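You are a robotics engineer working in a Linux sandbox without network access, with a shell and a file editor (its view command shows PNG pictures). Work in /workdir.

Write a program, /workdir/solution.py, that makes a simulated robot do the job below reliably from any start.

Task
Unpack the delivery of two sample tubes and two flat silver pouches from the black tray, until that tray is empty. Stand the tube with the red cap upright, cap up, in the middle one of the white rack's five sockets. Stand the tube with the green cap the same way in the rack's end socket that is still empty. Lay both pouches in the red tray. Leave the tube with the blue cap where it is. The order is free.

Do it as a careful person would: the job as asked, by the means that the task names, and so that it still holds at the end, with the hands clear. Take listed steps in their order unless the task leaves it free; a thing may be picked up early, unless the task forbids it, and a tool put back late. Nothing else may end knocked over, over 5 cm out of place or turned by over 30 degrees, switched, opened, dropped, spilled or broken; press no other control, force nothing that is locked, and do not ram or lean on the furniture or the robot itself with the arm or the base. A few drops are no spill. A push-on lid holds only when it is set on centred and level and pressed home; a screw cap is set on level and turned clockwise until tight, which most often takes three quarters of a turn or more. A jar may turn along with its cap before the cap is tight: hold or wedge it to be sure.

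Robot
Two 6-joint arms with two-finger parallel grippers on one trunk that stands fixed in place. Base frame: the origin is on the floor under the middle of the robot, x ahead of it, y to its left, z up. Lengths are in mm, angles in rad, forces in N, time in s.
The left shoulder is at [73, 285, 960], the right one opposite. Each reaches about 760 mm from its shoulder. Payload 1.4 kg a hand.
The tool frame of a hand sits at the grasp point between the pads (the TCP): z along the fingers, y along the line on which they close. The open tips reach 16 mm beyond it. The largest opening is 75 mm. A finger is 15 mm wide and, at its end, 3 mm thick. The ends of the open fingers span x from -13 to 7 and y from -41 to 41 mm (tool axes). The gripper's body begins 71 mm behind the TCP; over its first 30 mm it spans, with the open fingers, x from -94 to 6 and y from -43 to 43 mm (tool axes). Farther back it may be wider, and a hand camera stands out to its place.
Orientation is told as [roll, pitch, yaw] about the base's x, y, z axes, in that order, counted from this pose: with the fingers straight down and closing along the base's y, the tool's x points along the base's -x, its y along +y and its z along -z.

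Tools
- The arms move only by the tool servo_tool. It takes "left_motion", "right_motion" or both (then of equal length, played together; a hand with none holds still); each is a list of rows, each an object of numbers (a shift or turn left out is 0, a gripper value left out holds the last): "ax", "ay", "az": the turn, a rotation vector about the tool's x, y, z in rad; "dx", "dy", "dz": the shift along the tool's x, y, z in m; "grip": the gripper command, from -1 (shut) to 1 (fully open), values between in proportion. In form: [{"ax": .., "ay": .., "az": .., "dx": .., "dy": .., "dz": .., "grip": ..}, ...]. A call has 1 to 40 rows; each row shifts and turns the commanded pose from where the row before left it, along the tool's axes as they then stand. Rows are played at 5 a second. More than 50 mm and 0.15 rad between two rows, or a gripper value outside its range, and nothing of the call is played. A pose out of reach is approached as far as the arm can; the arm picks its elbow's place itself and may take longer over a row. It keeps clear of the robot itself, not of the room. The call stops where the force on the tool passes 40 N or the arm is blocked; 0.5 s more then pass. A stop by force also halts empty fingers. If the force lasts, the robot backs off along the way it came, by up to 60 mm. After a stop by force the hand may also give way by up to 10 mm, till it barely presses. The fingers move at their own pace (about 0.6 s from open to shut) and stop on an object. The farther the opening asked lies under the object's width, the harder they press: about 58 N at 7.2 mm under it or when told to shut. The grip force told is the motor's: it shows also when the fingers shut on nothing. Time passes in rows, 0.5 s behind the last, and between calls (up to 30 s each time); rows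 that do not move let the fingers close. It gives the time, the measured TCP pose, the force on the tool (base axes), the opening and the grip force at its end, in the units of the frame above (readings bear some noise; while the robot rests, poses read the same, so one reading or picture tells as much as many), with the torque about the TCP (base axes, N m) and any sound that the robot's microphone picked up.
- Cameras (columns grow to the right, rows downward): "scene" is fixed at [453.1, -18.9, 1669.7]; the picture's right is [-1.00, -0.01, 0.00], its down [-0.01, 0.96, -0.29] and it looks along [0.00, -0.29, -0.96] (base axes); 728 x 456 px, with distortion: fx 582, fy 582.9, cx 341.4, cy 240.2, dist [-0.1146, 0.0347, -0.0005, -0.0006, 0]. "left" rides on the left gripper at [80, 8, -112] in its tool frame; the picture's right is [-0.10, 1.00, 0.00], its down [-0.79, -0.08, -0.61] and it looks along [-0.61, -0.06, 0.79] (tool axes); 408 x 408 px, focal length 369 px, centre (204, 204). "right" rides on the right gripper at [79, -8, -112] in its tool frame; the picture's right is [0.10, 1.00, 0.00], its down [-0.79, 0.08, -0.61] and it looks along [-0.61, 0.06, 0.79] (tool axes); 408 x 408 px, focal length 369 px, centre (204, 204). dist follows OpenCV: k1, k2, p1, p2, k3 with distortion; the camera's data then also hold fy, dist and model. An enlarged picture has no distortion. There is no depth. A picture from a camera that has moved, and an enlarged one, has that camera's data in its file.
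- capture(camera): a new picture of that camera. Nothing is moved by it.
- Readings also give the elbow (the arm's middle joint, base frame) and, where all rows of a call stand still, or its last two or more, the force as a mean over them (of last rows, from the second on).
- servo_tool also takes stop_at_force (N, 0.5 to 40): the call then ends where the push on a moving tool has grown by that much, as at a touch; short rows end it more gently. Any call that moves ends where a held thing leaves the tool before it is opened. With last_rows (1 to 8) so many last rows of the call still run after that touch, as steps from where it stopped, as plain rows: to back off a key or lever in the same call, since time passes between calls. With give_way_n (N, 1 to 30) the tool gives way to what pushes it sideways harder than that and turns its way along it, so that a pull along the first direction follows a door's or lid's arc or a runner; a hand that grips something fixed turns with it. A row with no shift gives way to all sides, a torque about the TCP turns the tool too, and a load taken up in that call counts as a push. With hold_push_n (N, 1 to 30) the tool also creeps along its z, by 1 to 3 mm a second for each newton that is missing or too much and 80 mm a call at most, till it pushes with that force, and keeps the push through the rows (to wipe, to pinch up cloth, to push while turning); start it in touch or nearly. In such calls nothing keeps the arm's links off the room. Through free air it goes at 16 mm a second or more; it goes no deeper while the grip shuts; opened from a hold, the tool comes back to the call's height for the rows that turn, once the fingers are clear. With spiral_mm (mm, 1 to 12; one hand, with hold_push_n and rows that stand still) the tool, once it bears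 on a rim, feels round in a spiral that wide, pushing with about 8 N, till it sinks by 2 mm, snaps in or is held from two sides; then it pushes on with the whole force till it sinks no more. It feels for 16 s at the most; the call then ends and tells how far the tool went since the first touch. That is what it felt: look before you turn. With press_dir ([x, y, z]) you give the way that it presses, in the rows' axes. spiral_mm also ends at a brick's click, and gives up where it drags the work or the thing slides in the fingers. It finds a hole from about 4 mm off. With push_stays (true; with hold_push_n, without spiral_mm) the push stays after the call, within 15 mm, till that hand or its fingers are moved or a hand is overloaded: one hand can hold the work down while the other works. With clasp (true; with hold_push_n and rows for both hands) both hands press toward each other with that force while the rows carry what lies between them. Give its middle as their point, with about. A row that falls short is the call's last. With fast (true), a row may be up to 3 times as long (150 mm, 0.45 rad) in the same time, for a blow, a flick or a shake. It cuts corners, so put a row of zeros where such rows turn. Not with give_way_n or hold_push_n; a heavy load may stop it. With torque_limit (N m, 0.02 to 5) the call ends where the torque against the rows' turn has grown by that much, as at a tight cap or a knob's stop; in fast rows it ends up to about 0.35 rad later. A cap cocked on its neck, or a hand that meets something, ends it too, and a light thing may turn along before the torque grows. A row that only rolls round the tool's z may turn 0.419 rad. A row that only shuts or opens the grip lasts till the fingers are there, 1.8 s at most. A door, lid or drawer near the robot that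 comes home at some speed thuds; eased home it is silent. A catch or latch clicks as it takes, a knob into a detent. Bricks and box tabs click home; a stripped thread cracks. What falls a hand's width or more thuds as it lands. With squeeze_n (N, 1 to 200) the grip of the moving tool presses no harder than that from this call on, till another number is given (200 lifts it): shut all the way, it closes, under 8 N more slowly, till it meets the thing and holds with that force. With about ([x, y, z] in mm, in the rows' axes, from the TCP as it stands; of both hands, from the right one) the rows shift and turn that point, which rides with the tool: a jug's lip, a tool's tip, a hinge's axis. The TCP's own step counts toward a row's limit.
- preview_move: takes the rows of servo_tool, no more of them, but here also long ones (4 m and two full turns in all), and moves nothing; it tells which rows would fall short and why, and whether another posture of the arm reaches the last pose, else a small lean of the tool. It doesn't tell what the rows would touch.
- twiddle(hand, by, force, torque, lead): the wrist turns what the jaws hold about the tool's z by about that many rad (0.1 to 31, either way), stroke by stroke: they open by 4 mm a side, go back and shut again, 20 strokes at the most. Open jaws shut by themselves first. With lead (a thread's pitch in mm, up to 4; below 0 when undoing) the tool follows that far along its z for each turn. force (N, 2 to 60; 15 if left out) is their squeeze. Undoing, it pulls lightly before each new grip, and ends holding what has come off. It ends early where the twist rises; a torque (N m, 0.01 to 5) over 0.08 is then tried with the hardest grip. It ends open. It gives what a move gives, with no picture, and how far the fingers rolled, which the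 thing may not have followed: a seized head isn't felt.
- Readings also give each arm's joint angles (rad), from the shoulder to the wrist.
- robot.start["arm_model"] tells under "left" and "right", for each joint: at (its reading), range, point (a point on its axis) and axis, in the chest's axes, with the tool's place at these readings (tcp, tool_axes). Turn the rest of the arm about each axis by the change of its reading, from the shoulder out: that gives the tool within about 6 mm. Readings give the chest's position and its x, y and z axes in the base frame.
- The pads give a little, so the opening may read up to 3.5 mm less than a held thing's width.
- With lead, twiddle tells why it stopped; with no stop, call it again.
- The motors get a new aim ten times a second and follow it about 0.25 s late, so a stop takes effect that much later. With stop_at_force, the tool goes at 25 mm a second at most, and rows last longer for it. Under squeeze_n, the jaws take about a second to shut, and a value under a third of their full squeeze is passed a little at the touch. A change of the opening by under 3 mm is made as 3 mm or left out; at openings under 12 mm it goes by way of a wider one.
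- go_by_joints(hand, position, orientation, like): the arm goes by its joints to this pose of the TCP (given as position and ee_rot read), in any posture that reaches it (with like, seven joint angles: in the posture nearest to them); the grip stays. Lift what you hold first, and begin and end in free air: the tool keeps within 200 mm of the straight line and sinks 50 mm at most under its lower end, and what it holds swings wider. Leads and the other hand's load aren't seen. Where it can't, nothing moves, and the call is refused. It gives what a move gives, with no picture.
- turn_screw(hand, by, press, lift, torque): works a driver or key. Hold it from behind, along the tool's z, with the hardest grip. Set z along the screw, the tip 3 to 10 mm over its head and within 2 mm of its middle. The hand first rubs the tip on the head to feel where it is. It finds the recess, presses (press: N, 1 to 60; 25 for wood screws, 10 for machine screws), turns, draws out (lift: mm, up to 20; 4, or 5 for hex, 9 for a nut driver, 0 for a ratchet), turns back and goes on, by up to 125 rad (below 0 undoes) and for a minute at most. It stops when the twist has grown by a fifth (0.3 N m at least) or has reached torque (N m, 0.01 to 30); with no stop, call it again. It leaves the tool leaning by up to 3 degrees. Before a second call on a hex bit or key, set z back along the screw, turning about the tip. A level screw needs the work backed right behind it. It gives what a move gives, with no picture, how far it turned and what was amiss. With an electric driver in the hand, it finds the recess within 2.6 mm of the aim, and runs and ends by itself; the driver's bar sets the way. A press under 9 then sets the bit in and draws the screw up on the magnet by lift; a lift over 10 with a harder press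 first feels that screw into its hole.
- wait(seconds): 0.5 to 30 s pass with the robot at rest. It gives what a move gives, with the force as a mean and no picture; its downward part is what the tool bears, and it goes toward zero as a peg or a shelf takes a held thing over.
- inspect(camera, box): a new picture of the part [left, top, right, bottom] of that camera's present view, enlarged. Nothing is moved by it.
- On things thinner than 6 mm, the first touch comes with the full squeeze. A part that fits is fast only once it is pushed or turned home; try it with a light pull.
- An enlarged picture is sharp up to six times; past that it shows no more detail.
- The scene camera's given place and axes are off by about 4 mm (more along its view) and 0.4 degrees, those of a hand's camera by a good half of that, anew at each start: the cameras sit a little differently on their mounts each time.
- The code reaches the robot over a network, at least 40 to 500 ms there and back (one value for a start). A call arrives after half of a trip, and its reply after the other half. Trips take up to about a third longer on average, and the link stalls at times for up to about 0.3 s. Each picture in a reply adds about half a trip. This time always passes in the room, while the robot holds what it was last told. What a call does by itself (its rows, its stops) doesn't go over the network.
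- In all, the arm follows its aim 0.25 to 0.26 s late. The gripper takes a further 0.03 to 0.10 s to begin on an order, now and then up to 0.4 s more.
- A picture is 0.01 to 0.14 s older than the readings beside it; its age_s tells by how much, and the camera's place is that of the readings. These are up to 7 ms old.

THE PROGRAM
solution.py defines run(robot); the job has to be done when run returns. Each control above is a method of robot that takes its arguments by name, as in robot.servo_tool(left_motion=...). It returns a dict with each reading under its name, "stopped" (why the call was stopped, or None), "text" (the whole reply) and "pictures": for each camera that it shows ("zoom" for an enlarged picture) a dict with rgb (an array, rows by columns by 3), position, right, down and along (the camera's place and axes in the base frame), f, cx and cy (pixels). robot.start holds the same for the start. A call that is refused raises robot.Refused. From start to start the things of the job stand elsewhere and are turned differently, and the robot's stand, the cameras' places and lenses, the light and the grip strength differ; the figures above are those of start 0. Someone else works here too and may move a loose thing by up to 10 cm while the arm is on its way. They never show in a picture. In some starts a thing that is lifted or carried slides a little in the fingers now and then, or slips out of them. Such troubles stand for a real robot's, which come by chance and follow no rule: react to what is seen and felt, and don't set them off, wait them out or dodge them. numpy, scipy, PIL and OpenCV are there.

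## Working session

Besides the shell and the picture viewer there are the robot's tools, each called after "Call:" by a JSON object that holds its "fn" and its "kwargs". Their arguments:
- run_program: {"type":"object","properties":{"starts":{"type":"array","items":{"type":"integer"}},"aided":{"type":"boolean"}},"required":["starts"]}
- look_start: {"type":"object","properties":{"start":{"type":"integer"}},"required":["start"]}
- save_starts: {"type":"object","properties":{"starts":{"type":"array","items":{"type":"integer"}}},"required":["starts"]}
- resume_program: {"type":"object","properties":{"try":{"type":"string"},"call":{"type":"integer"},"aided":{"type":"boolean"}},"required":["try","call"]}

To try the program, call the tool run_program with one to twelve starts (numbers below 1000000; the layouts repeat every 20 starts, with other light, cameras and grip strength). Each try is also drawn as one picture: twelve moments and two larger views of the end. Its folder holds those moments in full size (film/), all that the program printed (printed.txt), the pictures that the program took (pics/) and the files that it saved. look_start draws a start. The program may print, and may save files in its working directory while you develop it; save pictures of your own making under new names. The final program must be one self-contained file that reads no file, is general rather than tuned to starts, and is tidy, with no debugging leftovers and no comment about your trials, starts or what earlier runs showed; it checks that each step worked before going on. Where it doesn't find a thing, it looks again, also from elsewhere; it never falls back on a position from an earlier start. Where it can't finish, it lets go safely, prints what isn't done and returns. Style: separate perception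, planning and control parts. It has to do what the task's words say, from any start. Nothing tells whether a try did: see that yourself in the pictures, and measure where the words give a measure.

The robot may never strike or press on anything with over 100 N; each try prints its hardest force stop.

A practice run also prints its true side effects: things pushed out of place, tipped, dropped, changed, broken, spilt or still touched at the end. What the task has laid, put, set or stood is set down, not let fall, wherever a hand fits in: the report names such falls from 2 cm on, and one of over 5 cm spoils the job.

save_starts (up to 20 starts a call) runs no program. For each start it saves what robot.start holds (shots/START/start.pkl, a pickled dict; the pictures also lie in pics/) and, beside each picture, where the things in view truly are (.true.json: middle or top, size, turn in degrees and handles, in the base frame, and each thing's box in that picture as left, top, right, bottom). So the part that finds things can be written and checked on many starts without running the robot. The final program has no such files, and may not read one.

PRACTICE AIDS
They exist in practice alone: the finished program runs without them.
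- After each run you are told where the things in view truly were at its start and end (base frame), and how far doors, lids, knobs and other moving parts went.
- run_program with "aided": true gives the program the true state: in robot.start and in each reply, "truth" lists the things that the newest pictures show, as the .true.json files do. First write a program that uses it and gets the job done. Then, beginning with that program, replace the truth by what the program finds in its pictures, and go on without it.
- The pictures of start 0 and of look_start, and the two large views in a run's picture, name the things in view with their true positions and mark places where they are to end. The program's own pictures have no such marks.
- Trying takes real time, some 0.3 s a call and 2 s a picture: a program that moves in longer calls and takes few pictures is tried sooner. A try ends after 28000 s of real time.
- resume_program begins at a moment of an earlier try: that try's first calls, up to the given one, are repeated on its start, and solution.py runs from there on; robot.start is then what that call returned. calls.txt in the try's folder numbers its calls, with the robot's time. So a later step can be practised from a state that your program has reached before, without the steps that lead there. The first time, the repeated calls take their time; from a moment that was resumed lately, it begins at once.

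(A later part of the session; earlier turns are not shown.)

View /tmp/m.png

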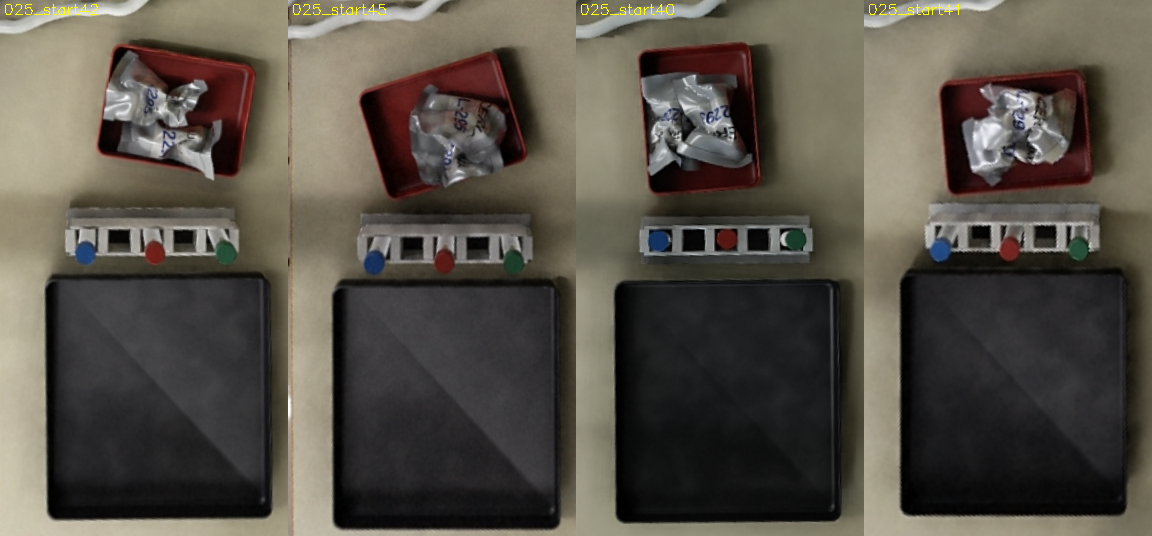

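View /workdir/runs/025_start45/film.png

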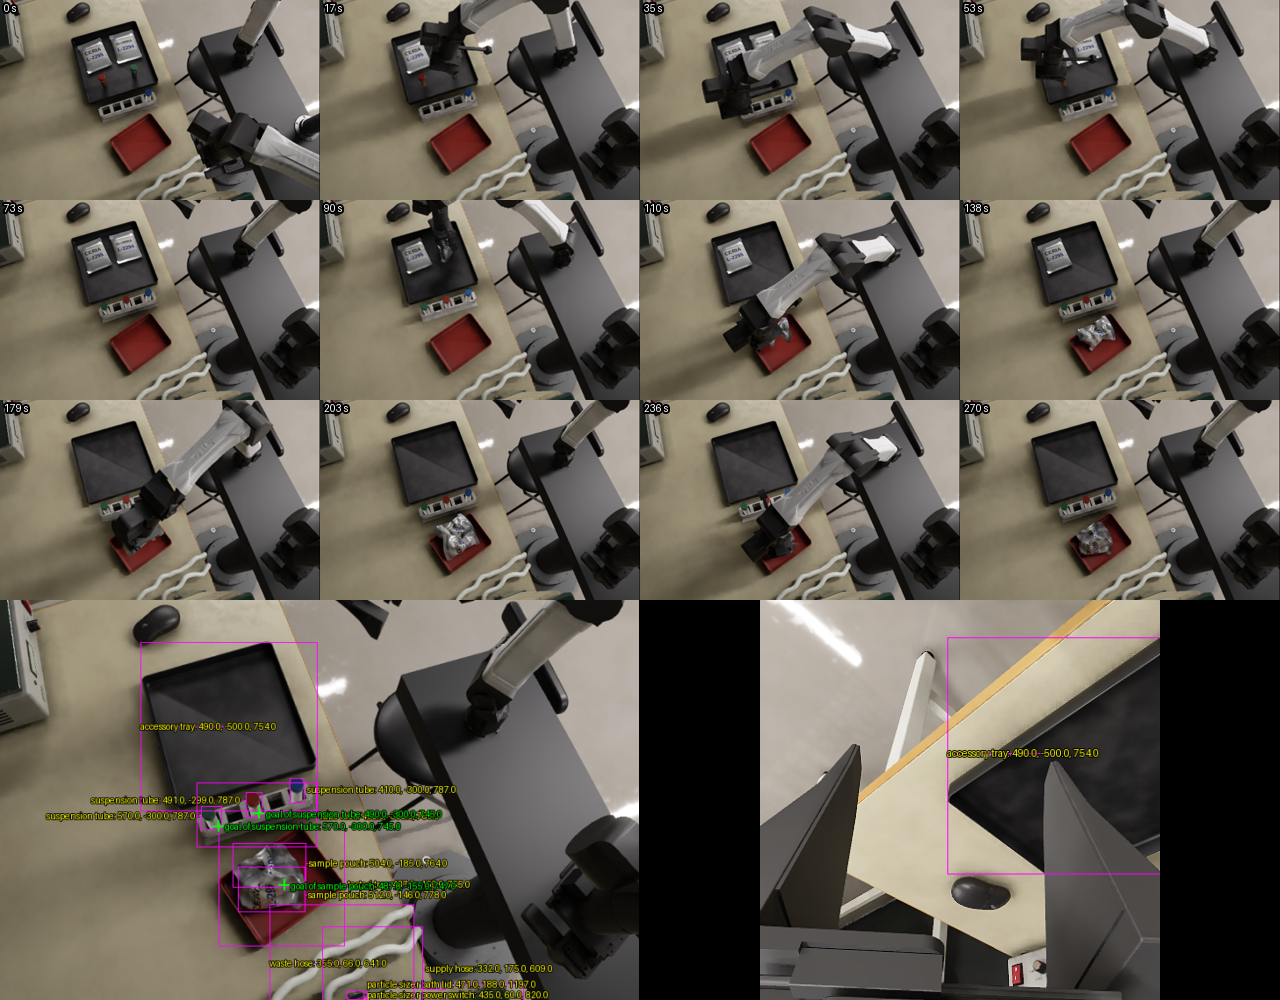

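```bash
cd /workdir && cat src/0_head.py src/3_plan.py
```

```text
"""Unpack two sample tubes and two pouches from the black tray.

Parts: geometry, perception (pictures -> places of things and of the hand),
planning (places -> hand poses), control (hand poses -> robot calls), the job.
Lengths are in mm, angles in rad.
"""
import itertools
from dataclasses import dataclass, field

import cv2
import numpy as np
from scipy.spatial import KDTree

# ----------------------------------------------------------------------------
# Geometry
# ----------------------------------------------------------------------------

UP = np.array([0.0, 0.0, 1.0])
FINGERS_DOWN = np.diag([-1.0, 1.0, -1.0])
DEG = np.pi / 180


def turn(vector):
    return cv2.Rodrigues(np.asarray(vector, float))[0]


def turn_vector(matrix):
    return cv2.Rodrigues(np.ascontiguousarray(matrix))[0].ravel()


def unit(vector):
    return vector / (np.linalg.norm(vector, axis=-1, keepdims=True) + 1e-12)


def wrap(angle, period=2 * np.pi):
    return (angle + period / 2) % period - period / 2


def bearing(vector):
    return float(np.arctan2(vector[1], vector[0]))


def level(angle):
    """The level unit vector with this bearing."""
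    return np.array([np.cos(angle), np.sin(angle), 0.0])


def apart(a, b):
    """Distance between two points as seen from above."""
    return float(np.hypot(a[0] - b[0], a[1] - b[1]))


def lean(axis):
    """Angle between an axis and the vertical."""
    return float(np.arccos(np.clip(axis[2], -1, 1)))


def swing(a, b):
    """The shortest turn that takes unit vector a to unit vector b."""
    normal = np.cross(a, b)
    return turn(unit(normal) * np.arctan2(np.linalg.norm(normal), a @ b))


@dataclass(frozen=True, eq=False)
class Pose:
    p: np.ndarray
    R: np.ndarray = field(default_factory=lambda: np.eye(3))

    @staticmethod
    def flat(x, y, z, yaw=0.0):
        return Pose(np.array([x, y, z], float), turn(UP * yaw))

    @property
    def yaw(self):
        return bearing(self.R[:, 0])

    @property
    def axis(self):
        return self.R[:, 2]

    def __mul__(self, other):
        return Pose(self.p + self.R @ other.p, self.R @ other.R)

    def inverse(self):
        return Pose(-self.R.T @ self.p, self.R.T)

    def outer(self, points):
        return np.asarray(points, float) @ self.R.T + self.p

    def inner(self, points):
        return (np.asarray(points, float) - self.p) @ self.R

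    def shifted(self, shift):
        return Pose(self.p + shift, self.R)

    def at_height(self, z):
        return Pose(np.array([self.p[0], self.p[1], z]), self.R)

    def toward(self, other, share):
        return Pose(self.p + share * (other.p - self.p),
                    self.R @ turn(share * turn_vector(self.R.T @ other.R)))

    def angle_to(self, other):
        return float(np.linalg.norm(turn_vector(self.R.T @ other.R)))


# ----------------------------------------------------------------------------
# Planning
# ----------------------------------------------------------------------------

FINGERTIPS = np.array([-3.0, 0.0, 16.0])
IN_FULL_VIEW = np.array([-55.0, 0.0, 130.0])
FULL_OPENING = 75.0


def hand_pose(point, heading, tilt, bank=0.0):
    """The hand at a point, its fingers leaning by tilt toward heading and by bank to its left."""
    return Pose(np.array(point, float),
                turn(UP * heading) @ turn([bank, 0, 0]) @ turn([0, -tilt, 0]) @ FINGERS_DOWN)


class Reach:
    """The kinematics of one arm."""
    LIMIT_MARGIN, LEAST_ELBOW, EASY_ELBOW = 0.07, 0.45, 0.8

    def __init__(self, start, side):
        model = start["arm_model"][side]
        chest = Pose(np.array(start["chest position"], float), np.array(start["chest axes"], float).T)
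        self.joints = [i for i, axis in enumerate(model["axis"]) if np.linalg.norm(axis) > 0.5]
        self.home = np.array(model["at"])[self.joints]
        self.points = chest.outer(np.array(model["point"])[self.joints])
        self.axes = unit(np.array(model["axis"])[self.joints] @ chest.R.T)
        self.tool = chest * Pose(np.array(model["tcp"], float),
                                 turn(turn_vector(np.array(model["tool_axes"], float).T)))
        self.limits = np.array(model["range"])[self.joints] + [self.LIMIT_MARGIN, -self.LIMIT_MARGIN]
        self.limits[2, 0] = self.LEAST_ELBOW
        self.shoulder = self.points[0]

    def outward(self, point):
        return bearing(point - self.shoulder)

    def forward(self, angles):
        """The tool's pose and the Jacobian."""
        link, points, axes = Pose(np.zeros(3)), [], []
        for point, axis, angle in zip(self.points, self.axes, angles - self.home):
            points.append(link.outer(point))
            axes.append(link.R @ axis)
            turned = turn(axis * angle)
            link = link * Pose(point - turned @ point, turned)
        tool, axes = link * self.tool, np.array(axes)
        return tool, np.vstack([np.cross(axes, tool.p - np.array(points)).T, axes.T])

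    def solve(self, pose, angles=None):
        """Joint angles that reach the pose well within the limits, or None."""
        angles = np.clip(self.home if angles is None else angles, *self.limits.T)
        scale, last = np.array([1, 1, 1, 200, 200, 200]), np.inf
        for _ in range(40):
            tool, jacobian = self.forward(angles)
            error = np.r_[pose.p - tool.p, turn_vector(pose.R @ tool.R.T)] * scale
            size = np.linalg.norm(error)
            if size < 0.3:
                return angles
            if abs(last - size) < 0.01:
                break
            jacobian, last = jacobian * scale[:, None], size
            step = np.linalg.solve(jacobian.T @ jacobian + 25 * np.eye(6), jacobian.T @ error)
            angles = np.clip(angles + step * min(1, 0.5 / np.abs(step).max()), *self.limits.T)
        return None

    def between(self, start, end):
        """Poses from start to end, 20 mm or less apart, with all joints turning evenly."""
        first = self.solve(start)
        last = self.solve(end)
        if first is None or last is None:
            return None
        steps = 2 + int(np.abs(last - first).max() / 0.03)
        inner = [self.forward(angles)[0] for angles in np.linspace(first, last, steps)[1:-1]]
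        return [start] + inner + [end]

    def comfortable(self, pose):
        """Whether the pose is reached with room to spare for corrections."""
        angles = self.solve(pose)
        return (angles is not None and angles[2] > self.EASY_ELBOW
                and np.minimum(angles - self.limits[:, 0], self.limits[:, 1] - angles).min() > 0.06)


def hand_spheres(opening):
    """Balls (x, y, z, radius in the tool's frame) that together cover the hand."""
    finger = [(-8, 2, 13, 3), (2, 2, 13, 3), (-3, 2, 1, 8), (-6, 4, -14, 10), (-12, 6, -32, 14),
              (-24, 6, -52, 20), (-12, 18, -72, 18), (-44, 18, -72, 18), (-76, 18, -72, 18)]
    fingers = [(x, side * (opening / 2 + y), z, radius) for x, y, z, radius in finger for side in (-1, 1)]
    body = [(x, y, -90, 22) for x in (-76, -44, -12) for y in (-34, 0, 34)]
    camera_and_wrist = [(84, -8, -120, 26), (45, -4, -125, 16), (-44, 0, -135, 40), (-60, 0, -180, 55),
                        (-44, 0, -240, 45)]
    return np.array(fingers + body + camera_and_wrist, float)


def between_fingertips(opening):
    """Points, as balls without size, on the line along which the fingertips close."""
    across = np.linspace(-1, 1, 15) * (opening / 2 + 3)
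    return np.array([[x, y, FINGERTIPS[2], 0] for x in (-10, FINGERTIPS[0], 4) for y in across])


def tube_spheres(tube):
    return np.array([[*tube.outer(UP * z), CAP_RADIUS] for z in np.linspace(10, TUBE_LENGTH - 8, 7)])


def pouch_spheres(pouch):
    """Balls that cover a pouch as it hangs from the fingers."""
    return np.array([[*pouch.outer([x, 0, -22]), 36] for x in (-40, 0, 40)])


class Room:
    """What the hand and its load have to keep clear of."""

    def __init__(self, bench, fixtures, tubes):
        self.bench, self.fixtures = bench, fixtures
        self.balls = np.vstack([np.zeros((0, 4))] + [tube_spheres(tube) for tube in tubes])

    def on_floor(self, point):
        return on_floor(point, self.bench, self.fixtures)

    def gap(self, pose, spheres):
        """The least distance between anything and balls that ride with this pose."""
        centres = pose.outer(spheres[:, :3])
        distances = [clearance(centres, self.bench, self.fixtures)]
        distances += [np.linalg.norm(centres - ball[:3], axis=1) - ball[3] for ball in self.balls]
        return float((np.min(distances, axis=0) - spheres[:, 3]).min())

    def wall_gap(self, pose, spheres):
        """The least distance between the fixtures and balls that ride with this pose."""
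        return float((clearance(pose.outer(spheres[:, :3]), -np.inf, self.fixtures) - spheres[:, 3]).min())

    def way_gap(self, poses, spheres):
        gaps = []
        for a, b in zip(poses, poses[1:]):
            steps = 2 + int(np.linalg.norm(b.p - a.p) / 10 + a.angle_to(b) / 0.08)
            gaps += [self.gap(a.toward(b, share), spheres) for share in np.linspace(0, 1, steps)]
        return min(gaps)


HEADING_OFFSETS = np.array([0, -12, 12, -25, 25, -40, 40, -55, 55, -75, 75]) * DEG
CROSSWISE_OFFSETS = np.array([-90, 90, -102, 102]) * DEG
STEEPEST_SLANT = 62 * DEG
TUBE_OPENING, CAP_DEPTH = 50.0, 6.0
LAYING_OPENING = 62.0
EASY_RADIUS = 440.0


def folded_hand(reach, heading, radius, rise):
    """The hand drawn in toward its shoulder."""
    return hand_pose(reach.shoulder + level(heading) * radius + UP * rise, heading, 8 * DEG)


def fingertips(hand):
    """The spot between the fingertips' lowest corners."""
    return hand.outer(FINGERTIPS) - UP * 5 * abs(hand.R[2, 0])


def hand_on_tube(foot, heading, tilt):
    """The hand round the cap of an upright tube."""
    hand = hand_pose(foot + UP * CAP_MIDDLE, heading, tilt)
    return hand.shifted(hand.axis * CAP_DEPTH)


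def by_cap(held):
    """Whether a tube is held by its cap, with the fingers slanting toward its foot."""
    return np.linalg.norm(cap_of(held)) < 22 and lean(-held.axis) < STEEPEST_SLANT + 12 * DEG


def hand_for_upright(held, foot, heading):
    """The hand that holds its tube upright with the foot at this place."""
    hand = hand_pose(foot, heading, 0.0)
    turned = swing(hand.R @ held.axis, UP) @ hand.R
    return Pose(foot - turned @ held.p, turned)


def hand_for_level(held, spot, heading):
    """The hand that holds its tube level, lying with its middle on this spot."""
    hand = hand_pose(spot, heading, wrap(np.arctan2(-held.axis[2], held.axis[0]), np.pi))
    hand = hand.shifted(spot + UP * CAP_RADIUS - (hand * held).outer(UP * TUBE_LENGTH / 2))
    return hand.shifted(UP * max(spot[2] + 2 - fingertips(hand)[2], 0))


def hand_on_spot(spot, heading, tilt, bank=0.0):
    """The hand with its fingertips level with a spot, one on either side of it."""
    hand = hand_pose(spot, heading, tilt, bank)
    return hand.shifted(hand.p - fingertips(hand))


class Planner:
    """Chooses hand poses that the arm reaches and that touch nothing else."""

    def __init__(self, reach, error):
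        self.reach, self.error = reach, error

    def reaches(self, *poses):
        return all(self.reach.comfortable(self.error.read(pose)) for pose in poses)

    def just_reaches(self, *poses):
        return all(self.reach.solve(self.error.read(pose)) is not None for pose in poses)

    def viewing(self, room, point, offset):
        """The hand whose camera looks at a point, turned by offset from the outward direction."""
        for tilt in np.arange(8, 50, 8) * DEG:
            hand = hand_pose(point, self.reach.outward(point) + offset, tilt)
            hand = hand.shifted(-hand.R @ IN_FULL_VIEW)
            hand = hand.shifted(UP * max(room.bench + 110 - fingertips(hand)[2], 0))
            if self.reaches(hand):
                return hand
        return None

    def search_points(self, bench):
        """Points that cover the bench within the arm's reach, in the order of one sweep."""
        x, y, _ = self.reach.shoulder
        across = np.arange(-340, 221, 140)
        return [np.array([x + ahead, y + left, bench])
                for ahead, row in ((370, across), (510, across[::-1])) for left in row]

    def heading_for(self, room, hand_at, place, rise, offsets=HEADING_OFFSETS, at_a_stretch=False):
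        """A heading with which hand_at(place, heading) can come down from rise above, or None."""
        demands = [(10, self.reaches), (3, self.reaches)] + [(3, self.just_reaches)] * at_a_stretch
        for least_gap, reaches in demands:
            for heading in self.reach.outward(place) + offsets:
                hand = hand_at(place, heading)
                above = hand.shifted(UP * rise)
                if (room.way_gap([above, hand], hand_spheres(TUBE_OPENING)) > least_gap
                        and reaches(above, hand)):
                    return heading
        return None

    def standing_grasp(self, room, foot, goal):
        """Heading and tilt with which a standing tube can be taken and stood at goal."""
        for tilt in np.arange(16, 47, 3) * DEG:
            def hand_at(place, heading):
                return hand_on_tube(place, heading, tilt)
            if self.heading_for(room, hand_at, goal, 55) is not None:
                heading = self.heading_for(room, hand_at, foot, 55)
                if heading is not None:
                    return heading, tilt
        return None

    def fallen_grasp(self, room, tube):
        """The hand round a tube that lies or leans, and its opening; or None.

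        Best is a grip on the cap that slants toward the foot: with that the tube can be stood up.
        Next to a wall one finger may have to wedge in beside the tube.
        """
        underside = bearing(tube.R.T @ -UP)
        slants = np.arange(30, 131, 10) * DEG
        choices = []
        for roll, slant in itertools.product(np.arange(0, 360, 10) * DEG, np.r_[slants, -slants]):
            axes = tube.R @ hand_pose(UP, underside + roll, slant).R
            if lean(-axes[:, 2]) > 46 * DEG or abs(axes[2, 1]) > 0.52:
                continue
            for along, (opening, aside) in itertools.product(
                    (CAP_MIDDLE, 58, 42, 26, 10), ((46, 0), (30, 0), (36, -3), (36, 3), (32, -6), (32, 6))):
                stands_up = along == CAP_MIDDLE and abs(slant) < STEEPEST_SLANT
                balls, point = hand_spheres(opening), tube.outer(UP * along)
                hand = Pose(point + axes @ [-FINGERTIPS[0], aside, 0], axes)
                spare = room.on_floor(point)[2] - (hand.outer(balls[:, :3])[:, 2] - balls[:, 3]).min()
                depth = min(CAP_DEPTH if stands_up else -5, spare / axes[2, 2])
                hand = hand.shifted(hand.axis * depth)
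                gap = min(room.gap(hand.shifted(UP * 6), balls), 4)
                pinched = room.wall_gap(hand.shifted(-UP * 6), between_fingertips(opening)) <= 0
                if depth > -12 and gap > -10 and not pinched:
                    slack = opening / 2 - abs(aside) - CAP_RADIUS
                    cost = 0.3 * abs(slant) if stands_up else 1.5 + 0.005 * abs(along - 50)
                    cost += 0.5 * lean(-hand.axis) + abs(axes[2, 1]) - 0.03 * (slack + gap + depth)
                    choices.append((cost - 0.2 * (min(slack, 3) + min(gap, 0)), gap, opening, hand))
        for _, gap, opening, hand in sorted(choices, key=lambda choice: choice[0]):
            if self.comes_down(room, hand, [opening], gap - 2) and self.just_reaches(hand.shifted(UP * 60)):
                note("fallen grasp", gap=gap, opening=opening, hand=hand, held=hand.inverse() * tube)
                return hand, opening
        return None

    def resting_place(self, room, held, pouches, strays):
        """How to set a held tube on a free part of the black tray's floor; or None.

        It is stood up if the grip allows that, and else laid crosswise, where a better grip is
        to be had. strays are the caps of tubes that lie about. Gives the function for the hand,
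        the spot and the heading.
        """
        if "black tray" not in room.fixtures:
            return None
        ways = [(hand_for_level, CROSSWISE_OFFSETS, 50), (hand_for_level, HEADING_OFFSETS, 35)]
        if by_cap(held):
            ways.insert(0, (hand_for_upright, np.r_[HEADING_OFFSETS, CROSSWISE_OFFSETS], 28))
        tray, steps = room.fixtures["black tray"], np.arange(-100, 101, 25)
        spots = sorted((tray.outer([x, y, Tray.FLOOR]) for x in steps for y in steps),
                       key=lambda spot: abs(apart(spot, self.reach.shoulder) - EASY_RADIUS))
        for hand_for, offsets, margin in ways:
            free = [spot for spot in spots
                    if all(inset(*pouch.pose.inner(spot)[:2], *POUCH_HALF) < -margin for pouch in pouches)
                    and all(apart(spot, cap) > TUBE_LENGTH for cap in strays)
                    and room.gap(Pose(spot), np.array([[0, 0, 70, 0]])) > margin + 17]
            for spot in free[:20]:
                heading = self.heading_for(room, lambda place, h: hand_for(held, place, h), spot, 45, offsets)
                if heading is not None:
                    return hand_for, spot, heading
        return None

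    def comes_down(self, room, hand, openings, least_gap):
        """Whether the hand can come down here from above and bring its fingers to each opening."""
        low, above = hand.shifted(UP * 6), hand.shifted(UP * 45)
        return (all(room.gap(low, hand_spheres(opening)) > least_gap for opening in openings)
                and room.way_gap([above, low], hand_spheres(openings[0])) > least_gap
                and self.reaches(hand, above))

    def pinch(self, room, pouch):
        """The hand that pinches a pouch, best at its middle and square to its length; and its opening."""
        outward = self.reach.outward(pouch.pose.p)
        angles = []
        for skew in np.arange(0, 360, 10) * DEG:
            heading = pouch.pose.yaw + skew
            off = abs(wrap(heading - outward))
            for tilt in np.arange(0, 41, 2) * DEG:
                cost = abs(wrap(skew, np.pi)) + 0.3 * tilt + 2 * max(tilt - 22 * DEG, 0) + 0.05 * off
                if off < 105 * DEG:
                    angles.append((cost, heading, tilt))
        steps = np.arange(-45, 46, 15)
        spots = [pouch.pose.outer([x, y, 0]) for x in steps for y in steps[1:-1]]
        grips = [(apart(spot, pouch.pose.p) + FULL_OPENING - opening, opening, tuple(spot))
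                 for spot in spots for opening in (FULL_OPENING, 50.0)
                 if pouch_share(pouch.spots_near(spot, 20)) > 0.05 or apart(spot, pouch.pose.p) < 1]
        for _, opening, spot in sorted(grips):
            for _, heading, tilt in sorted(angles):
                hand = hand_on_spot(room.on_floor(spot), heading, tilt)
                if self.comes_down(room, hand, (opening, opening / 2, 0), 2):
                    return hand, opening
        return None

    def laying(self, room, side, held, start):
        """The hand that lays a pouch along one side of the red tray, nearly level.

        Of ways that do about as well, it is the one with the least turn from start.
        """
        tray = room.fixtures["red tray"]
        outward = self.reach.outward(tray.p)
        level_hand = Pose(np.zeros(3), held.R.T)
        twist = bearing(np.cross(level_hand.R[:, 1], UP))
        level_tilt = np.arcsin(level_hand.axis @ level(twist))
        ahead = level_hand.outer(held.p - FINGERTIPS) @ level(twist)
        choices = []
        for aligned in tray.yaw + twist + np.array([0, np.pi]):
            for skew in np.arange(-30, 31, 10) * DEG:
                heading = aligned + skew
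                if abs(wrap(heading - outward)) > 105 * DEG:
                    continue
                swing_round = start.angle_to(hand_pose(UP, heading, level_tilt))
                for tilt, bank in itertools.product(np.arange(-12, 37, 4) * DEG, np.arange(-15, 16, 5) * DEG):
                    cost = abs(skew) + 0.7 * abs(tilt - level_tilt) + 1.5 * abs(bank) + 0.05 * swing_round
                    choices += [(cost - 0.012 * step, step, heading, tilt, bank) for step in (22, 14, 6)]
        for _, step, heading, tilt, bank in sorted(choices):
            spot = tray.outer([0, side * step, Tray.FLOOR]) - level(heading) * np.clip(ahead, -20, 20)
            hand = hand_on_spot(spot, heading, tilt, bank)
            if self.comes_down(room, hand.shifted(UP * 6), [LAYING_OPENING], 0):
                return hand
        return None

    def turning_place(self, room, start, end, load):
        """The hand over the black tray, near start, and turned as much like end as it can be; or None."""
        tray, steps = room.fixtures["black tray"], np.arange(-60, 61, 30)
        spots = sorted((tray.outer([x, y, 0]) for x in steps for y in steps),
                       key=lambda spot: apart(spot, start.p))
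        for rest, spot in itertools.product(HEADING_OFFSETS, spots):
            hand = Pose(spot, turn(UP * rest) @ end.R).at_height(start.p[2])
            if room.gap(hand, np.vstack([hand_spheres(25), load])) > 10 and self.reaches(hand):
                return hand
        return None

    def raised(self, pose, z):
        """The pose at another height, leaning outward as far as the arm needs for that."""
        outward = self.reach.outward(pose.p)
        for angle in np.arange(0, 45, 5) * DEG:
            leaning = Pose(pose.at_height(z).p, turn(level(outward - np.pi / 2) * angle) @ pose.R)
            if self.reach.solve(self.error.read(leaning)) is not None:
                return leaning
        return None

    def leg(self, start, end):
        """Closely spaced poses from start to end, along a way that the arm can follow."""
        poses = self.reach.between(self.error.read(start), self.error.read(end))
        return [self.error.true(pose) for pose in poses] if poses else [start, end]

    def way(self, room, start, end, spheres):
        """Legs from start to end that rise as far as needed to keep clear."""
        needed = min(room.gap(start, spheres), room.gap(end, spheres), 14) - 2
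        best = [self.leg(start, end)]
        widest = room.way_gap(best[0], spheres)
        for z in max(start.p[2], end.p[2]) + np.arange(0, 130, 15):
            stops = [start, self.raised(start, z), self.raised(end, z), end]
            if widest >= needed or None in stops:
                break
            legs = [self.leg(a, b) for a, b in zip(stops, stops[1:]) if np.linalg.norm(b.p - a.p) > 1]
            gap = min(room.way_gap(leg, spheres) for leg in legs)
            if gap > widest:
                best, widest = legs, gap
        return best
```

```bash
cd /workdir && cat src/4_control.py; sed -n 1,260p src/5_job.py
```

```text
# ----------------------------------------------------------------------------
# Control
# ----------------------------------------------------------------------------

class Trouble(Exception):
    """A step didn't work out."""


class Arm:
    """Moves one hand through true poses and keeps track of the commanded one."""

    def __init__(self, robot, side):
        self.robot, self.side = robot, side
        self.reply = robot.start
        self.reach = Reach(robot.start, side)
        self.error = HandError()
        self.aim = self.reading
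        self.asked_opening = min(self.opening, FULL_OPENING)

    def _value(self, name):
        return self.reply[f"{self.side}_{name}"]

    @property
    def reading(self):
        roll, pitch, yaw = self._value("ee_rot")
        return Pose(np.array(self._value("position"), float),
                    turn(UP * yaw) @ turn([0, pitch, 0]) @ turn([roll, 0, 0]) @ FINGERS_DOWN)

    @property
    def pose(self):
        return self.error.true(self.reading)

    @property
    def target(self):
        return self.error.true(self.aim)

    @property
    def opening(self):
        return float(self._value("gripper_width"))

    def outline(self):
        """Points round the hand and the forearm."""
        middles = np.vstack([self.pose.outer(hand_spheres(self.opening)[:, :3]), self._value("elbow")])
        return (middles[:, None] + block([-50] * 3, [50] * 3)).reshape(-1, 3)

    def _rows(self, aims, openings):
        """The rows for these aims; a step that is too long for one row is divided."""
        rows, before = [], self.aim
        for aim, opening in zip(aims, openings):
            parts = 1 + int(max(np.linalg.norm(aim.p - before.p) / 48, before.angle_to(aim) / 0.145))
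            poses = [before.toward(aim, part / parts) for part in range(parts + 1)]
            for a, b in zip(poses, poses[1:]):
                step = a.inverse() * b
                values = np.r_[step.p / 1000, turn_vector(step.R), 2 * opening / FULL_OPENING - 1]
                rows.append(dict(zip(("dx", "dy", "dz", "ax", "ay", "az", "grip"), map(float, values))))
            before = aim
        return rows

    def play(self, aims, openings, **options):
        """Command a row for each aim; gives the reason if the robot stopped early.

        A soft load comes and goes between the pads, so the rows go on where it is reported to
        have left; the caller checks the hold afterwards.
        """
        while len(aims):
            count = min(len(aims), 34)
            rows = self._rows(aims[:count], openings[:count])
            self.reply = self.robot.servo_tool(**{f"{self.side}_motion": rows}, **options)
            stop = self.reply["stopped"] or ("out of reach" if "out of reach" in self.reply["text"] else None)
            self.aim = self.reading if stop else aims[count - 1]
            if stop and "left the tool" not in stop:
                return stop
            if stop:
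                gaps = [np.linalg.norm(aim.p - self.aim.p) + 200 * aim.angle_to(self.aim)
                        + abs(opening - self.opening) for aim, opening in zip(aims[:count], openings)]
                count = 1 + int(np.argmin(gaps))
                if count == len(aims) > 1:
                    count -= 1
            self.asked_opening = float(openings[count - 1])
            aims, openings = aims[count:], openings[count:]
        return None

    def follow(self, legs, pace=30.0, opening=None, **options):
        """Go along each leg, a list of poses, by about pace mm a row, and come to rest."""
        aims = []
        for leg in legs:
            poses = [aims[-1] if aims else self.aim] + [self.error.read(pose) for pose in leg]
            marks = np.cumsum([0] + [max(np.linalg.norm(b.p - a.p) / pace, a.angle_to(b) / 0.1, 1e-6)
                                     for a, b in zip(poses, poses[1:])])
            rows = int(np.ceil(marks[-1] + 0.5))
            shares = np.arange(1, rows + 1) / rows
            shares -= 0.35 * np.sin(2 * np.pi * shares) / (2 * np.pi)
            for place in np.interp(shares * marks[-1], marks, np.arange(len(poses))):
                before = min(int(place), len(poses) - 2)
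                aims.append(poses[before].toward(poses[before + 1], place - before))
        aims.append(aims[-1])
        return self.play(aims, [self.asked_opening if opening is None else opening] * len(aims), **options)

    def move(self, *poses, **options):
        """Go through the poses in straight lines."""
        return self.follow([[pose] for pose in poses], **options)

    def led(self, pose):
        """The command that brings the hand to this pose if it goes on trailing as it does now."""
        here, target = self.pose, self.target
        return Pose(pose.p + target.p - here.p, target.R @ here.R.T @ pose.R)

    def grip(self, opening, rows=3, **options):
        openings = np.linspace(min(self.opening, FULL_OPENING), opening, rows + 1)[1:]
        return self.play([self.aim] * (rows + 1), list(openings) + [opening], **options)




# ----------------------------------------------------------------------------
# The job
# ----------------------------------------------------------------------------

SOCKETS = {"green": 2, "red": 0}


def note(*items, **named): pass
class Skill:
    """What all the handling steps share."""

    def __init__(self, arm, lookout, planner):
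        self.arm, self.lookout, self.planner = arm, lookout, planner

    def room(self, without=None):
        lookout = self.lookout
        return Room(lookout.bench, lookout.fixtures, [t for c, t in lookout.tubes.items() if c != without])

    def go(self, *poses, **options):
        stop = self.arm.move(*poses, **options)
        if stop:
            raise Trouble(stop)

    def travel(self, goal, load=np.zeros((0, 4)), **options):
        """Go to the goal round whatever is in the way of the hand and the balls of its load."""
        spheres = np.vstack([hand_spheres(max(self.arm.opening, options.get("opening", 0))), load])
        stop = self.arm.follow(self.planner.way(self.room(), self.arm.target, goal, spheres), **options)
        if stop:
            raise Trouble(stop)

    def rise(self, height, pace=20):
        """Go straight up until the fingertips are this far over the bench."""
        hand = self.arm.target
        missing = self.lookout.bench + height - fingertips(hand)[2]
        if missing > 0:
            top = self.planner.raised(hand, hand.p[2] + missing) or hand.shifted(UP * missing)
            self.arm.follow([self.planner.leg(hand, top)], pace=pace)

    def look_at(self, point, offset=0.0):
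        """A hand picture of a point; None if the arm can't get there."""
        hand = self.planner.viewing(self.room(), point, offset)
        if hand is None:
            return None
        self.travel(hand, opening=FULL_OPENING)
        return self.lookout.glance()[0]


class TubeSkill(Skill):
    """Takes a tube by its cap and stands it in the rack. One that fell over is stood up first."""
    FEELERS = [(0, 0), (0, 0), (-2.5, 0), (2.5, 0), (0, 2), (0, -2)]

    def __init__(self, colour, *parts):
        super().__init__(*parts)
        self.colour, self.held = colour, None
        self.name = f"the tube with the {colour} cap"
        self.in_doubt = self.fallen = self.placed = False

    def done(self):
        if not (self.placed and self.possible()):
            return False
        _, caps = self.lookout.sightings[self.colour]
        return any(apart(cap, self.lookout.socket(SOCKETS[self.colour])) < 14 for cap in caps)

    def possible(self):
        lookout = self.lookout
        return self.colour in lookout.sightings and "rack" in lookout.fixtures and lookout.free_end is not None

    def examine(self):
        """Find out from several sides how the tube stands or lies."""
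        lookout = self.lookout
        view, caps = lookout.sightings[self.colour]
        point = view.on_level(view.project(caps[0]), lookout.bench + 25)
        sure, unsure = [], []
        for offset in np.array([0, -40, 40]) * DEG:
            close_view = self.look_at(point, offset)
            if close_view:
                (sure if self.arm.error.confirmed else unsure).append(close_view)
        tube = lookout.locate_tube([view] + (sure or unsure), self.colour)
        note("examined", tube=tube)
        if tube is None:
            lookout.no_caps.append(caps[0])
            raise Trouble(f"{self.name} isn't where it seemed to be")
        lookout.tubes[self.colour] = tube

    def see_free(self):
        tube = self.lookout.refind_tube(self.lookout.glance()[0], self.colour)
        if tube is None:
            raise Trouble(f"{self.name} isn't where it was expected")
        self.lookout.tubes[self.colour] = tube
        return tube

    def see_held(self, fresh=False):
        """Renew the tube's pose in the hand; gives how well the fixtures fit."""
        view, tool, seen = self.lookout.glance(self.held.outer(TUBE.hull))
        if self.arm.opening < 13:
            self.held = None
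        elif not self.fallen:
            self.held = fit_held_tube(view, self.colour, tool, self.held, fresh)
        elif by_cap(self.held):
            self.held = fit_held_tube(view, self.colour, tool, self.held, fresh) or self.held
        if self.held is None:
            raise Trouble(f"{self.name} isn't in the hand")
        note("held", held=self.held)
        return seen

    def see_mouth(self):
        """The middle of the mouth of the tube's socket."""
        rack, share, _ = self.see_held()["rack"]
        if share < 0.55:
            raise Trouble("the rack isn't where it stood")
        self.lookout.fixtures["rack"] = rack
        return self.lookout.socket(SOCKETS[self.colour]) + UP * SOCKET_DEPTH

    def reach_for_standing(self, tube):
        plan = self.planner.standing_grasp(self.room(without=self.colour), tube.p,
                                           self.lookout.socket(SOCKETS[self.colour]))
        if plan is None:
            raise Trouble(f"there is no way to grip {self.name}")
        heading, tilt = plan
        note("plan", heading=heading / DEG, tilt=tilt / DEG)
        self.travel(hand_on_tube(tube.p + UP * 50 - level(heading) * 25, heading, tilt), opening=FULL_OPENING)
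        grasp = hand_on_tube(self.see_free().p, heading, tilt)
        self.go(grasp.shifted(UP * 35), grasp.shifted(UP * 6), pace=15, opening=TUBE_OPENING)
        grasp = hand_on_tube(self.see_free().p, heading, tilt)
        self.go(self.arm.led(grasp.shifted(UP * 1.5)), pace=8)

    def reach_for_fallen(self, tube):
        plan = self.planner.fallen_grasp(self.room(without=self.colour), tube)
        if plan is None:
            raise Trouble(f"there is no way to grip {self.name}")
        grasp, opening = plan
        self.travel(grasp.shifted(UP * 45), opening=TUBE_OPENING)
        seen = self.lookout.refind_tube(self.lookout.glance()[0], self.colour) or tube
        self.lookout.tubes[self.colour], grasp = seen, grasp.shifted(seen.p - tube.p)
        self.go(self.arm.led(grasp.shifted(UP * 28)), pace=8, opening=opening)
        self.go(self.arm.led(grasp.shifted(UP * 10)), pace=6)
        self.go(self.arm.led(grasp.shifted(-UP * 3)), pace=4)
        note("at fallen", self.arm.pose.p - grasp.p)
        if self.arm.pose.p[2] > grasp.p[2] + 9:
            raise Trouble(f"the fingers don't get down to {self.name}")

    def take(self):
        arm, lookout = self.arm, self.lookout
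        if self.in_doubt or self.colour not in lookout.tubes:
            self.examine()
        tube = lookout.tubes[self.colour]
        self.in_doubt, self.placed, self.fallen = True, False, lean(tube.axis) > MOST_LEAN
        if self.fallen:
            self.reach_for_fallen(tube)
        else:
            self.reach_for_standing(tube)
        arm.grip(0, squeeze_n=25)
        self.held = arm.pose.inverse() * lookout.tubes.pop(self.colour)
        if self.fallen:
            self.held = between_pads(self.held)
        self.see_held(fresh=True)

    def lift(self):
        """Raise the whole tube above the rack's top."""
        tube = self.arm.target * self.held
        missing = self.lookout.bench + RACK.height + 22 - min(tube.p[2], cap_of(tube)[2])
        if missing > 0:
            self.go(self.arm.target.shifted(UP * missing), pace=15)

    def deliver(self):
        if self.fallen:
            self.put_back()
        else:
            self.insert()

    def insert(self):
        arm = self.arm
        socket = self.lookout.socket(SOCKETS[self.colour])
        mouth = socket + UP * SOCKET_DEPTH
        heading = self.planner.heading_for(
            self.room(), lambda foot, h: hand_for_upright(self.held, foot, h), socket, 55, at_a_stretch=True)
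        if heading is None:
            raise Trouble(f"there is no way to the socket for {self.name}")

        def over(height):
            return hand_for_upright(self.held, mouth + UP * height, heading)

        def foot():
            return (arm.pose * self.held).p - mouth

        self.lift()
        aside = level(heading + np.sign(wrap(bearing(arm.pose.p - mouth) - heading)) * 145 * DEG) * 45
        self.travel(over(22).shifted(aside), tube_spheres(self.held), pace=22)
        for ahead, left in self.FEELERS:
            feeler = turn(UP * heading) @ [ahead, left, 0]
            mouth = self.see_mouth() + feeler
            self.go(over(30), over(7), pace=12)
            mouth = self.see_mouth() + feeler
            note("high", foot())
            self.go(arm.led(over(min(5, foot()[2] - 3))), pace=5)
            note("over", foot())
            self.go(arm.led(over(-14)), pace=6)
            note("in", foot())
            if foot()[2] < -7:
                break
            self.go(over(30), pace=10)
        else:
            raise Trouble(f"{self.name} won't go into its socket")
        self.go(arm.led(over(-SOCKET_DEPTH - 1)), pace=8)
        note("down", foot())
        if foot()[2] > 8 - SOCKET_DEPTH:
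            raise Trouble(f"{self.name} doesn't reach the socket's floor")
        if arm.opening < 13:
            self.held = None
            raise Trouble(f"{self.name} slipped out above its socket")
        self.release(Pose(mouth - UP * SOCKET_DEPTH))
        self.see_free()
        self.placed = True

    def release(self, tube):
        """Let go of the tube, which rests in this pose, and back off."""
        self.arm.grip(TUBE_OPENING - 5, rows=4)
        self.held = None
        self.lookout.tubes[self.colour] = tube
        hand = self.arm.target
        self.go(hand.shifted(UP * 30), hand.shifted(UP * 60 - unit(hand.axis * [1, 1, 0]) * 15), pace=20)

    def withdraw(self):
        """Hold the tube over the black tray, out of the scene camera's way."""
        self.lift()
        self.see_held()
        plan = self.planner.resting_place(self.room(), self.held, self.lookout.pouches,
                                          self.lookout.strays(without=self.colour))
        if plan is None:
            raise Trouble(f"there is no free spot for {self.name}")
        hand_for, spot, heading = plan
        note("resting", hand_for.__name__, spot=spot, heading=heading / DEG)
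        self.travel(hand_for(self.held, spot + UP * 45, heading), tube_spheres(self.held), pace=22)
        return plan

    def put_back(self):
        """Set the tube down on the black tray's floor."""
        hand_for, spot, heading = self.withdraw()
        self.see_held(fresh=not self.fallen)
        self.go(hand_for(self.held, spot + UP * 10, heading), pace=12)
        self.go(self.arm.led(hand_for(self.held, spot - UP * 5, heading)), pace=5)
        note("rests", (self.arm.pose * self.held), spot)
        self.release(self.arm.pose * self.held)


class PouchSkill(Skill):
    """Pinches up a pouch and lays it in the red tray."""
    name = "the pouches"
    TURNING_HEIGHT, CARRY_HEIGHT = 105.0, 160.0
    PINCH_FORCE, CARRY_FORCE, MOST_RELAYS = 10, 20, 2

    def __init__(self, *parts):
        super().__init__(*parts)
        self.held = self.source = None
        self.tried, self.relays, self.laid = [], 0, 0

    def amiss(self):
        """A pouch in the red tray that is to be laid anew, since it fell in or hangs out."""
```

```bash
cd /workdir && sed -n 260,520p src/5_job.py
```

```text
        """A pouch in the red tray that is to be laid anew, since it fell in or hangs out."""
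        lookout = self.lookout
        if self.relays >= self.MOST_RELAYS or "red tray" not in lookout.fixtures:
            return None
        return lookout.newcomer() if lookout.arrivals > self.laid else lookout.overhang()

    def done(self):
        lookout = self.lookout
        return (lookout.arrivals > 0 and max(self.laid, lookout.arrivals) >= POUCH_COUNT
                and not (lookout.pouches or lookout.overhang() or self.amiss()))

    def possible(self):
        return "red tray" in self.lookout.fixtures and bool(self.lookout.pouches or self.amiss())

    def tries(self, pouch):
        return sum(apart(place, pouch.pose.p) < 20 for place in self.tried)

    def choose(self):
        """The next pouch. A folded one may lie on top of the other, so it goes first."""
        pouch = self.amiss()
        if pouch:
            self.lookout.recall(pouch)
            self.relays, self.laid = self.relays + 1, min(self.laid, self.lookout.arrivals)
            return pouch
        return min(self.lookout.pouches,
                   key=lambda p: (self.tries(p), p.flat, apart(p.pose.p, self.arm.reach.shoulder)))

    def see_lying(self, pouch):
        """See that the pouch is still there, unless the scene camera has just confirmed that."""
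        view, _, _ = self.lookout.glance()
        pixels = view.project(pouch.spots)
        pixels = pixels[view.sees(pixels)]
        evidence = view.sample(foil(view, self.lookout.fixtures), pixels[None]) if len(pixels) else np.ones(1)
        note("pouch", was=pouch.pose, seen=len(pixels) / len(pouch.spots), share=(evidence > 0).mean())
        if (evidence > 0).mean() < 0.6 and self.tries(pouch) < 2:
            raise Trouble("the pouch isn't where it lay")

    def holding(self):
        return self.arm.opening > 1.2

    def check_hold(self):
        if not self.holding():
            raise Trouble("the fingers have no hold of the pouch")

    def press(self, hand):
        """Press the fingertips into a pouch until they sink no more.

        The soft arm slides outward under a push, so the push leans inward.
        """
        arm = self.arm
        push = -UP - 0.4 * level(arm.reach.outward(hand.p))
        self.go(hand.shifted(UP * 12), pace=10)
        self.go(arm.led(hand.shifted(-UP * 3)), pace=4)
        for _ in range(4):
            height = arm.pose.p[2]
            note("pressed", arm.pose.p - hand.p)
            self.go(arm.target.shifted(push * 3), pace=4)
            if height - arm.pose.p[2] < 1 and arm.pose.p[2] - arm.target.p[2] > 12:
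                break
        note("pressed", arm.pose.p - hand.p)

    def take(self):
        arm, pouch = self.arm, self.choose()
        self.tried.append(pouch.pose.p)
        plan = self.planner.pinch(self.room(), pouch)
        if plan is None:
            raise Trouble("there is no way to pinch the pouch")
        hand, opening = plan
        note("pinch", hand=hand, tilt=lean(-hand.axis) / DEG)
        back = level(arm.reach.outward(hand.p)) * 20
        self.travel(hand.shifted(UP * 58 - back), opening=opening)
        self.see_lying(pouch)
        self.go(hand.shifted(UP * 40), pace=15)
        self.press(hand)
        arm.grip(0.6 * opening, rows=5, squeeze_n=self.PINCH_FORCE)
        arm.grip(14, rows=5)
        arm.grip(0, rows=2)
        note("closed", arm.pose.p - hand.p)
        self.held, self.source = arm.pose.inverse() * pouch.pose, hand
        self.check_hold()
        self.go(hand.shifted(UP * 45), pace=8, squeeze_n=self.CARRY_FORCE)

    def turn_like(self, end):
        """Turn the pouch over the black tray, so that it doesn't swing round over the tubes."""
        self.rise(self.TURNING_HEIGHT, pace=14)
        load = pouch_spheres(self.held)
        hand = self.planner.turning_place(self.room(), self.arm.target, end, load)
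        note("turning", hand=hand, rest=hand and hand.angle_to(end) / DEG)
        if hand:
            self.travel(hand, load, pace=22)
        self.check_hold()

    def deliver(self):
        self.check_hold()
        lookout = self.lookout
        tray, load = lookout.fixtures["red tray"], lookout.loads[-1]
        laden = pouch_share(load) > 0.1
        side = -load[:, 1].mean() if laden else tray.inner(self.arm.reach.shoulder)[1]
        hand = self.planner.laying(self.room(), np.copysign(1, side), self.held, self.source)
        above = hand and self.planner.raised(hand, hand.p[2] + self.CARRY_HEIGHT)
        if above is None:
            raise Trouble("there is no way into the red tray")
        note("lay", hand=hand, tilt=lean(-hand.axis) / DEG)
        if lookout.depth_in("black tray", self.source.p) > 0:
            self.turn_like(above)
        self.rise(self.CARRY_HEIGHT, pace=14)
        self.check_hold()
        self.travel(above, pouch_spheres(self.held), pace=22)
        self.go(hand.shifted(UP * 65), pace=15)
        if lookout.red_tray_moved():
            raise Trouble("the red tray isn't where it stood")
        self.laid += self.set_down(hand.shifted(UP * (6 if laden else 0)), LAYING_OPENING)

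    def set_down(self, hand, opening):
        """Bring the pouch down on its ground and spread it by opening the fingers.

        Fingers that feel empty may still hold some foil, so they too open low. Foil may also
        cling to a fingertip; shutting and opening again, just above the pouch, strips it off.
        Tells whether the hold lasted all the way down.
        """
        arm = self.arm
        self.go(hand.shifted(UP * 40), pace=12)
        lasted = self.holding()
        if lasted:
            self.go(hand.shifted(UP * 25), pace=10)
            self.go(arm.led(hand.shifted(UP * 10)), pace=5)
        note("laid", arm.pose.p - hand.p)
        arm.grip(opening, rows=10)
        self.held = None
        self.go(hand.shifted(UP * 45), pace=8)
        self.rise(85, pace=15)
        arm.grip(0)
        arm.grip(FULL_OPENING, rows=2)
        return lasted

    def withdraw(self):
        """Hold the pouch over the place that it came from, out of the scene camera's way."""
        if apart(self.arm.target.p, self.source.p) > 30:
            self.rise(self.CARRY_HEIGHT, pace=14)
            self.travel(self.planner.raised(self.source, self.source.p[2] + self.CARRY_HEIGHT)
                        or self.source.shifted(UP * 45), pouch_spheres(self.held), pace=22)

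    def put_back(self):
        self.withdraw()
        self.set_down(self.source, FULL_OPENING)


class Job(Skill):
    """Chooses the next step from what the pictures show, until nothing is left to do."""
    MOST_FAILURES, MOST_TURNS, FAILURES_IN_A_ROW = 8, 12, 4

    def __init__(self, robot):
        arm = Arm(robot, "right")
        parts = arm, Lookout(robot, arm), Planner(arm.reach, arm.error)
        super().__init__(*parts)
        self.idle = Arm(robot, "left")
        self.setbacks = (Trouble, robot.Refused, np.linalg.LinAlgError, cv2.error)
        self.tasks = [TubeSkill(colour, *parts) for colour in SOCKETS] + [PouchSkill(*parts)]
        self.turns, self.failures = (dict.fromkeys(self.tasks, 0) for _ in range(2))

    def attempt(self, step, *arguments):
        """Run a step and tell whether it worked."""
        try:
            step(*arguments)
        except self.setbacks as setback:
            print(f"Setback: {setback}")
            note("TROUBLE", setback)
            return False
        return True

    def park(self, heading, rise):
        pose = folded_hand(self.arm.reach, heading, 225, rise)
        if self.lookout.bench is None:
            self.go(pose, pace=34, opening=FULL_OPENING)
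        else:
            self.travel(pose, pace=34, opening=FULL_OPENING)

    def look_round(self, heading=-50 * DEG, rise=70):
        self.attempt(self.park, heading, rise)
        self.lookout.survey()

    def look_closely(self, point):
        if self.arm.error.seen_at is None and "rack" in self.lookout.fixtures:
            self.find_hand()
        view = self.look_at(point)
        if view:
            self.lookout.fill_in(view)

    def find_hand(self):
        """Learn the hand's true pose from a look at the rack and both trays."""
        fixtures = self.lookout.fixtures
        middle = (fixtures.get("rack") or fixtures["red tray"]).p
        heading = self.arm.reach.outward(middle)
        self.travel(hand_pose(middle - level(heading) * 90 + UP * 180, heading, 12 * DEG))
        self.lookout.glance()

    def open_tasks(self):
        return [task for task in self.tasks if not task.done()
                and self.turns[task] < self.MOST_TURNS and self.failures[task] < self.MOST_FAILURES]

    def ready_task(self):
        return min((task for task in self.open_tasks() if task.possible()),
                   key=lambda task: self.failures[task] // self.FAILURES_IN_A_ROW, default=None)

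    def next_task(self):
        """A task that can go on. What is missing is sought with the arm elsewhere, then close up."""
        if self.open_tasks() and not self.ready_task():
            self.look_round(-90 * DEG, 110)
        if self.lookout.bench is not None:
            for point in self.planner.search_points(self.lookout.bench):
                if self.open_tasks() and not self.ready_task():
                    self.attempt(self.look_closely, point)
        return self.ready_task()

    def carry_out(self, task):
        if self.arm.error.seen_at is None:
            self.find_hand()
        task.take()
        try:
            task.deliver()
        except self.setbacks as setback:
            if task.held is None:
                raise
            print(f"Looking again: {setback}")
            note("TROUBLE", setback)
            task.withdraw()
            self.lookout.find_fixtures(self.lookout.scene(), FIXTURES)
            task.deliver()

    def let_go(self, task):
        """Set down whatever the hand still holds, and lift the hand clear."""
        if task.held is not None:
            self.attempt(task.put_back)
        if task.held is not None:
            self.attempt(self.sink)
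        task.held = None
        self.attempt(self.arm.grip, max(self.arm.asked_opening, TUBE_OPENING - 5))
        self.attempt(self.rise, 110)

    def sink(self):
        """Lower the hand until it, or what it holds, rests on something."""
        arm = self.arm
        while fingertips(arm.target)[2] > self.lookout.bench and arm.pose.p[2] < arm.target.p[2] + 8:
            self.go(arm.target.shifted(-UP * 10), pace=6)

    def run(self):
        if self.idle.pose.p[1] < 150:
            self.idle.move(folded_hand(self.idle.reach, -65 * DEG, 240, 90))
        self.look_round()
        while task := self.next_task():
            self.turns[task] += 1
            if not self.attempt(self.carry_out, task):
                self.failures[task] += 1
                self.let_go(task)
            self.look_round()
        left = [task.name for task in self.tasks if not task.done()]
        print("Not in place: " + ", ".join(left) if left else "All is unpacked.")


def run(robot):
    Job(robot).run()
```

```bash
cd /workdir && ls runs/025_start45 runs/025_start45/film | head -60; cat runs/025_start45/printed.txt | head; grep -n "POUCH" src/2_things.py | head -20; grep -rn "TRUE" runs/025_start45/log.txt | head -3; ls dev; ls *.md NOTES* 2>/dev/null
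```

```text
runs/025_start45:
calls.pkl
calls.txt
film
film.png
log.txt
pics
printed.txt
solution.py

runs/025_start45/film:
00_0s.png
01_17s.png
02_35s.png
03_53s.png
04_73s.png
05_90s.png
06_110s.png
07_138s.png
08_179s.png
09_203s.png
10_236s.png
11_270s.png
All is unpacked.
204:    return len(spots) * 2.5 ** 2 / POUCH_AREA
232:    depth = inset(x, y, *POUCH_HALF)
240:    while len(pouches) < POUCH_COUNT and pouch_share(plan.points[evidence > 0]) > 0.15:
243:        near = inset(local[..., 0], local[..., 1], *POUCH_HALF) > -5
base0.py
build.sh
caps.py
debug.py
e1.py
e2.py
e3.py
e4.py
e5.py
e6.py
ends.py
final.sh
fit0.py
lib.py
mont.py
p1.py
p10.py
p2.py
p3.py
p4.py
p5.py
p6.py
p7.py
p8.py
p9.py
pl.sh
ps.sh
sl.sh
tl.sh
util.py
which.py
```

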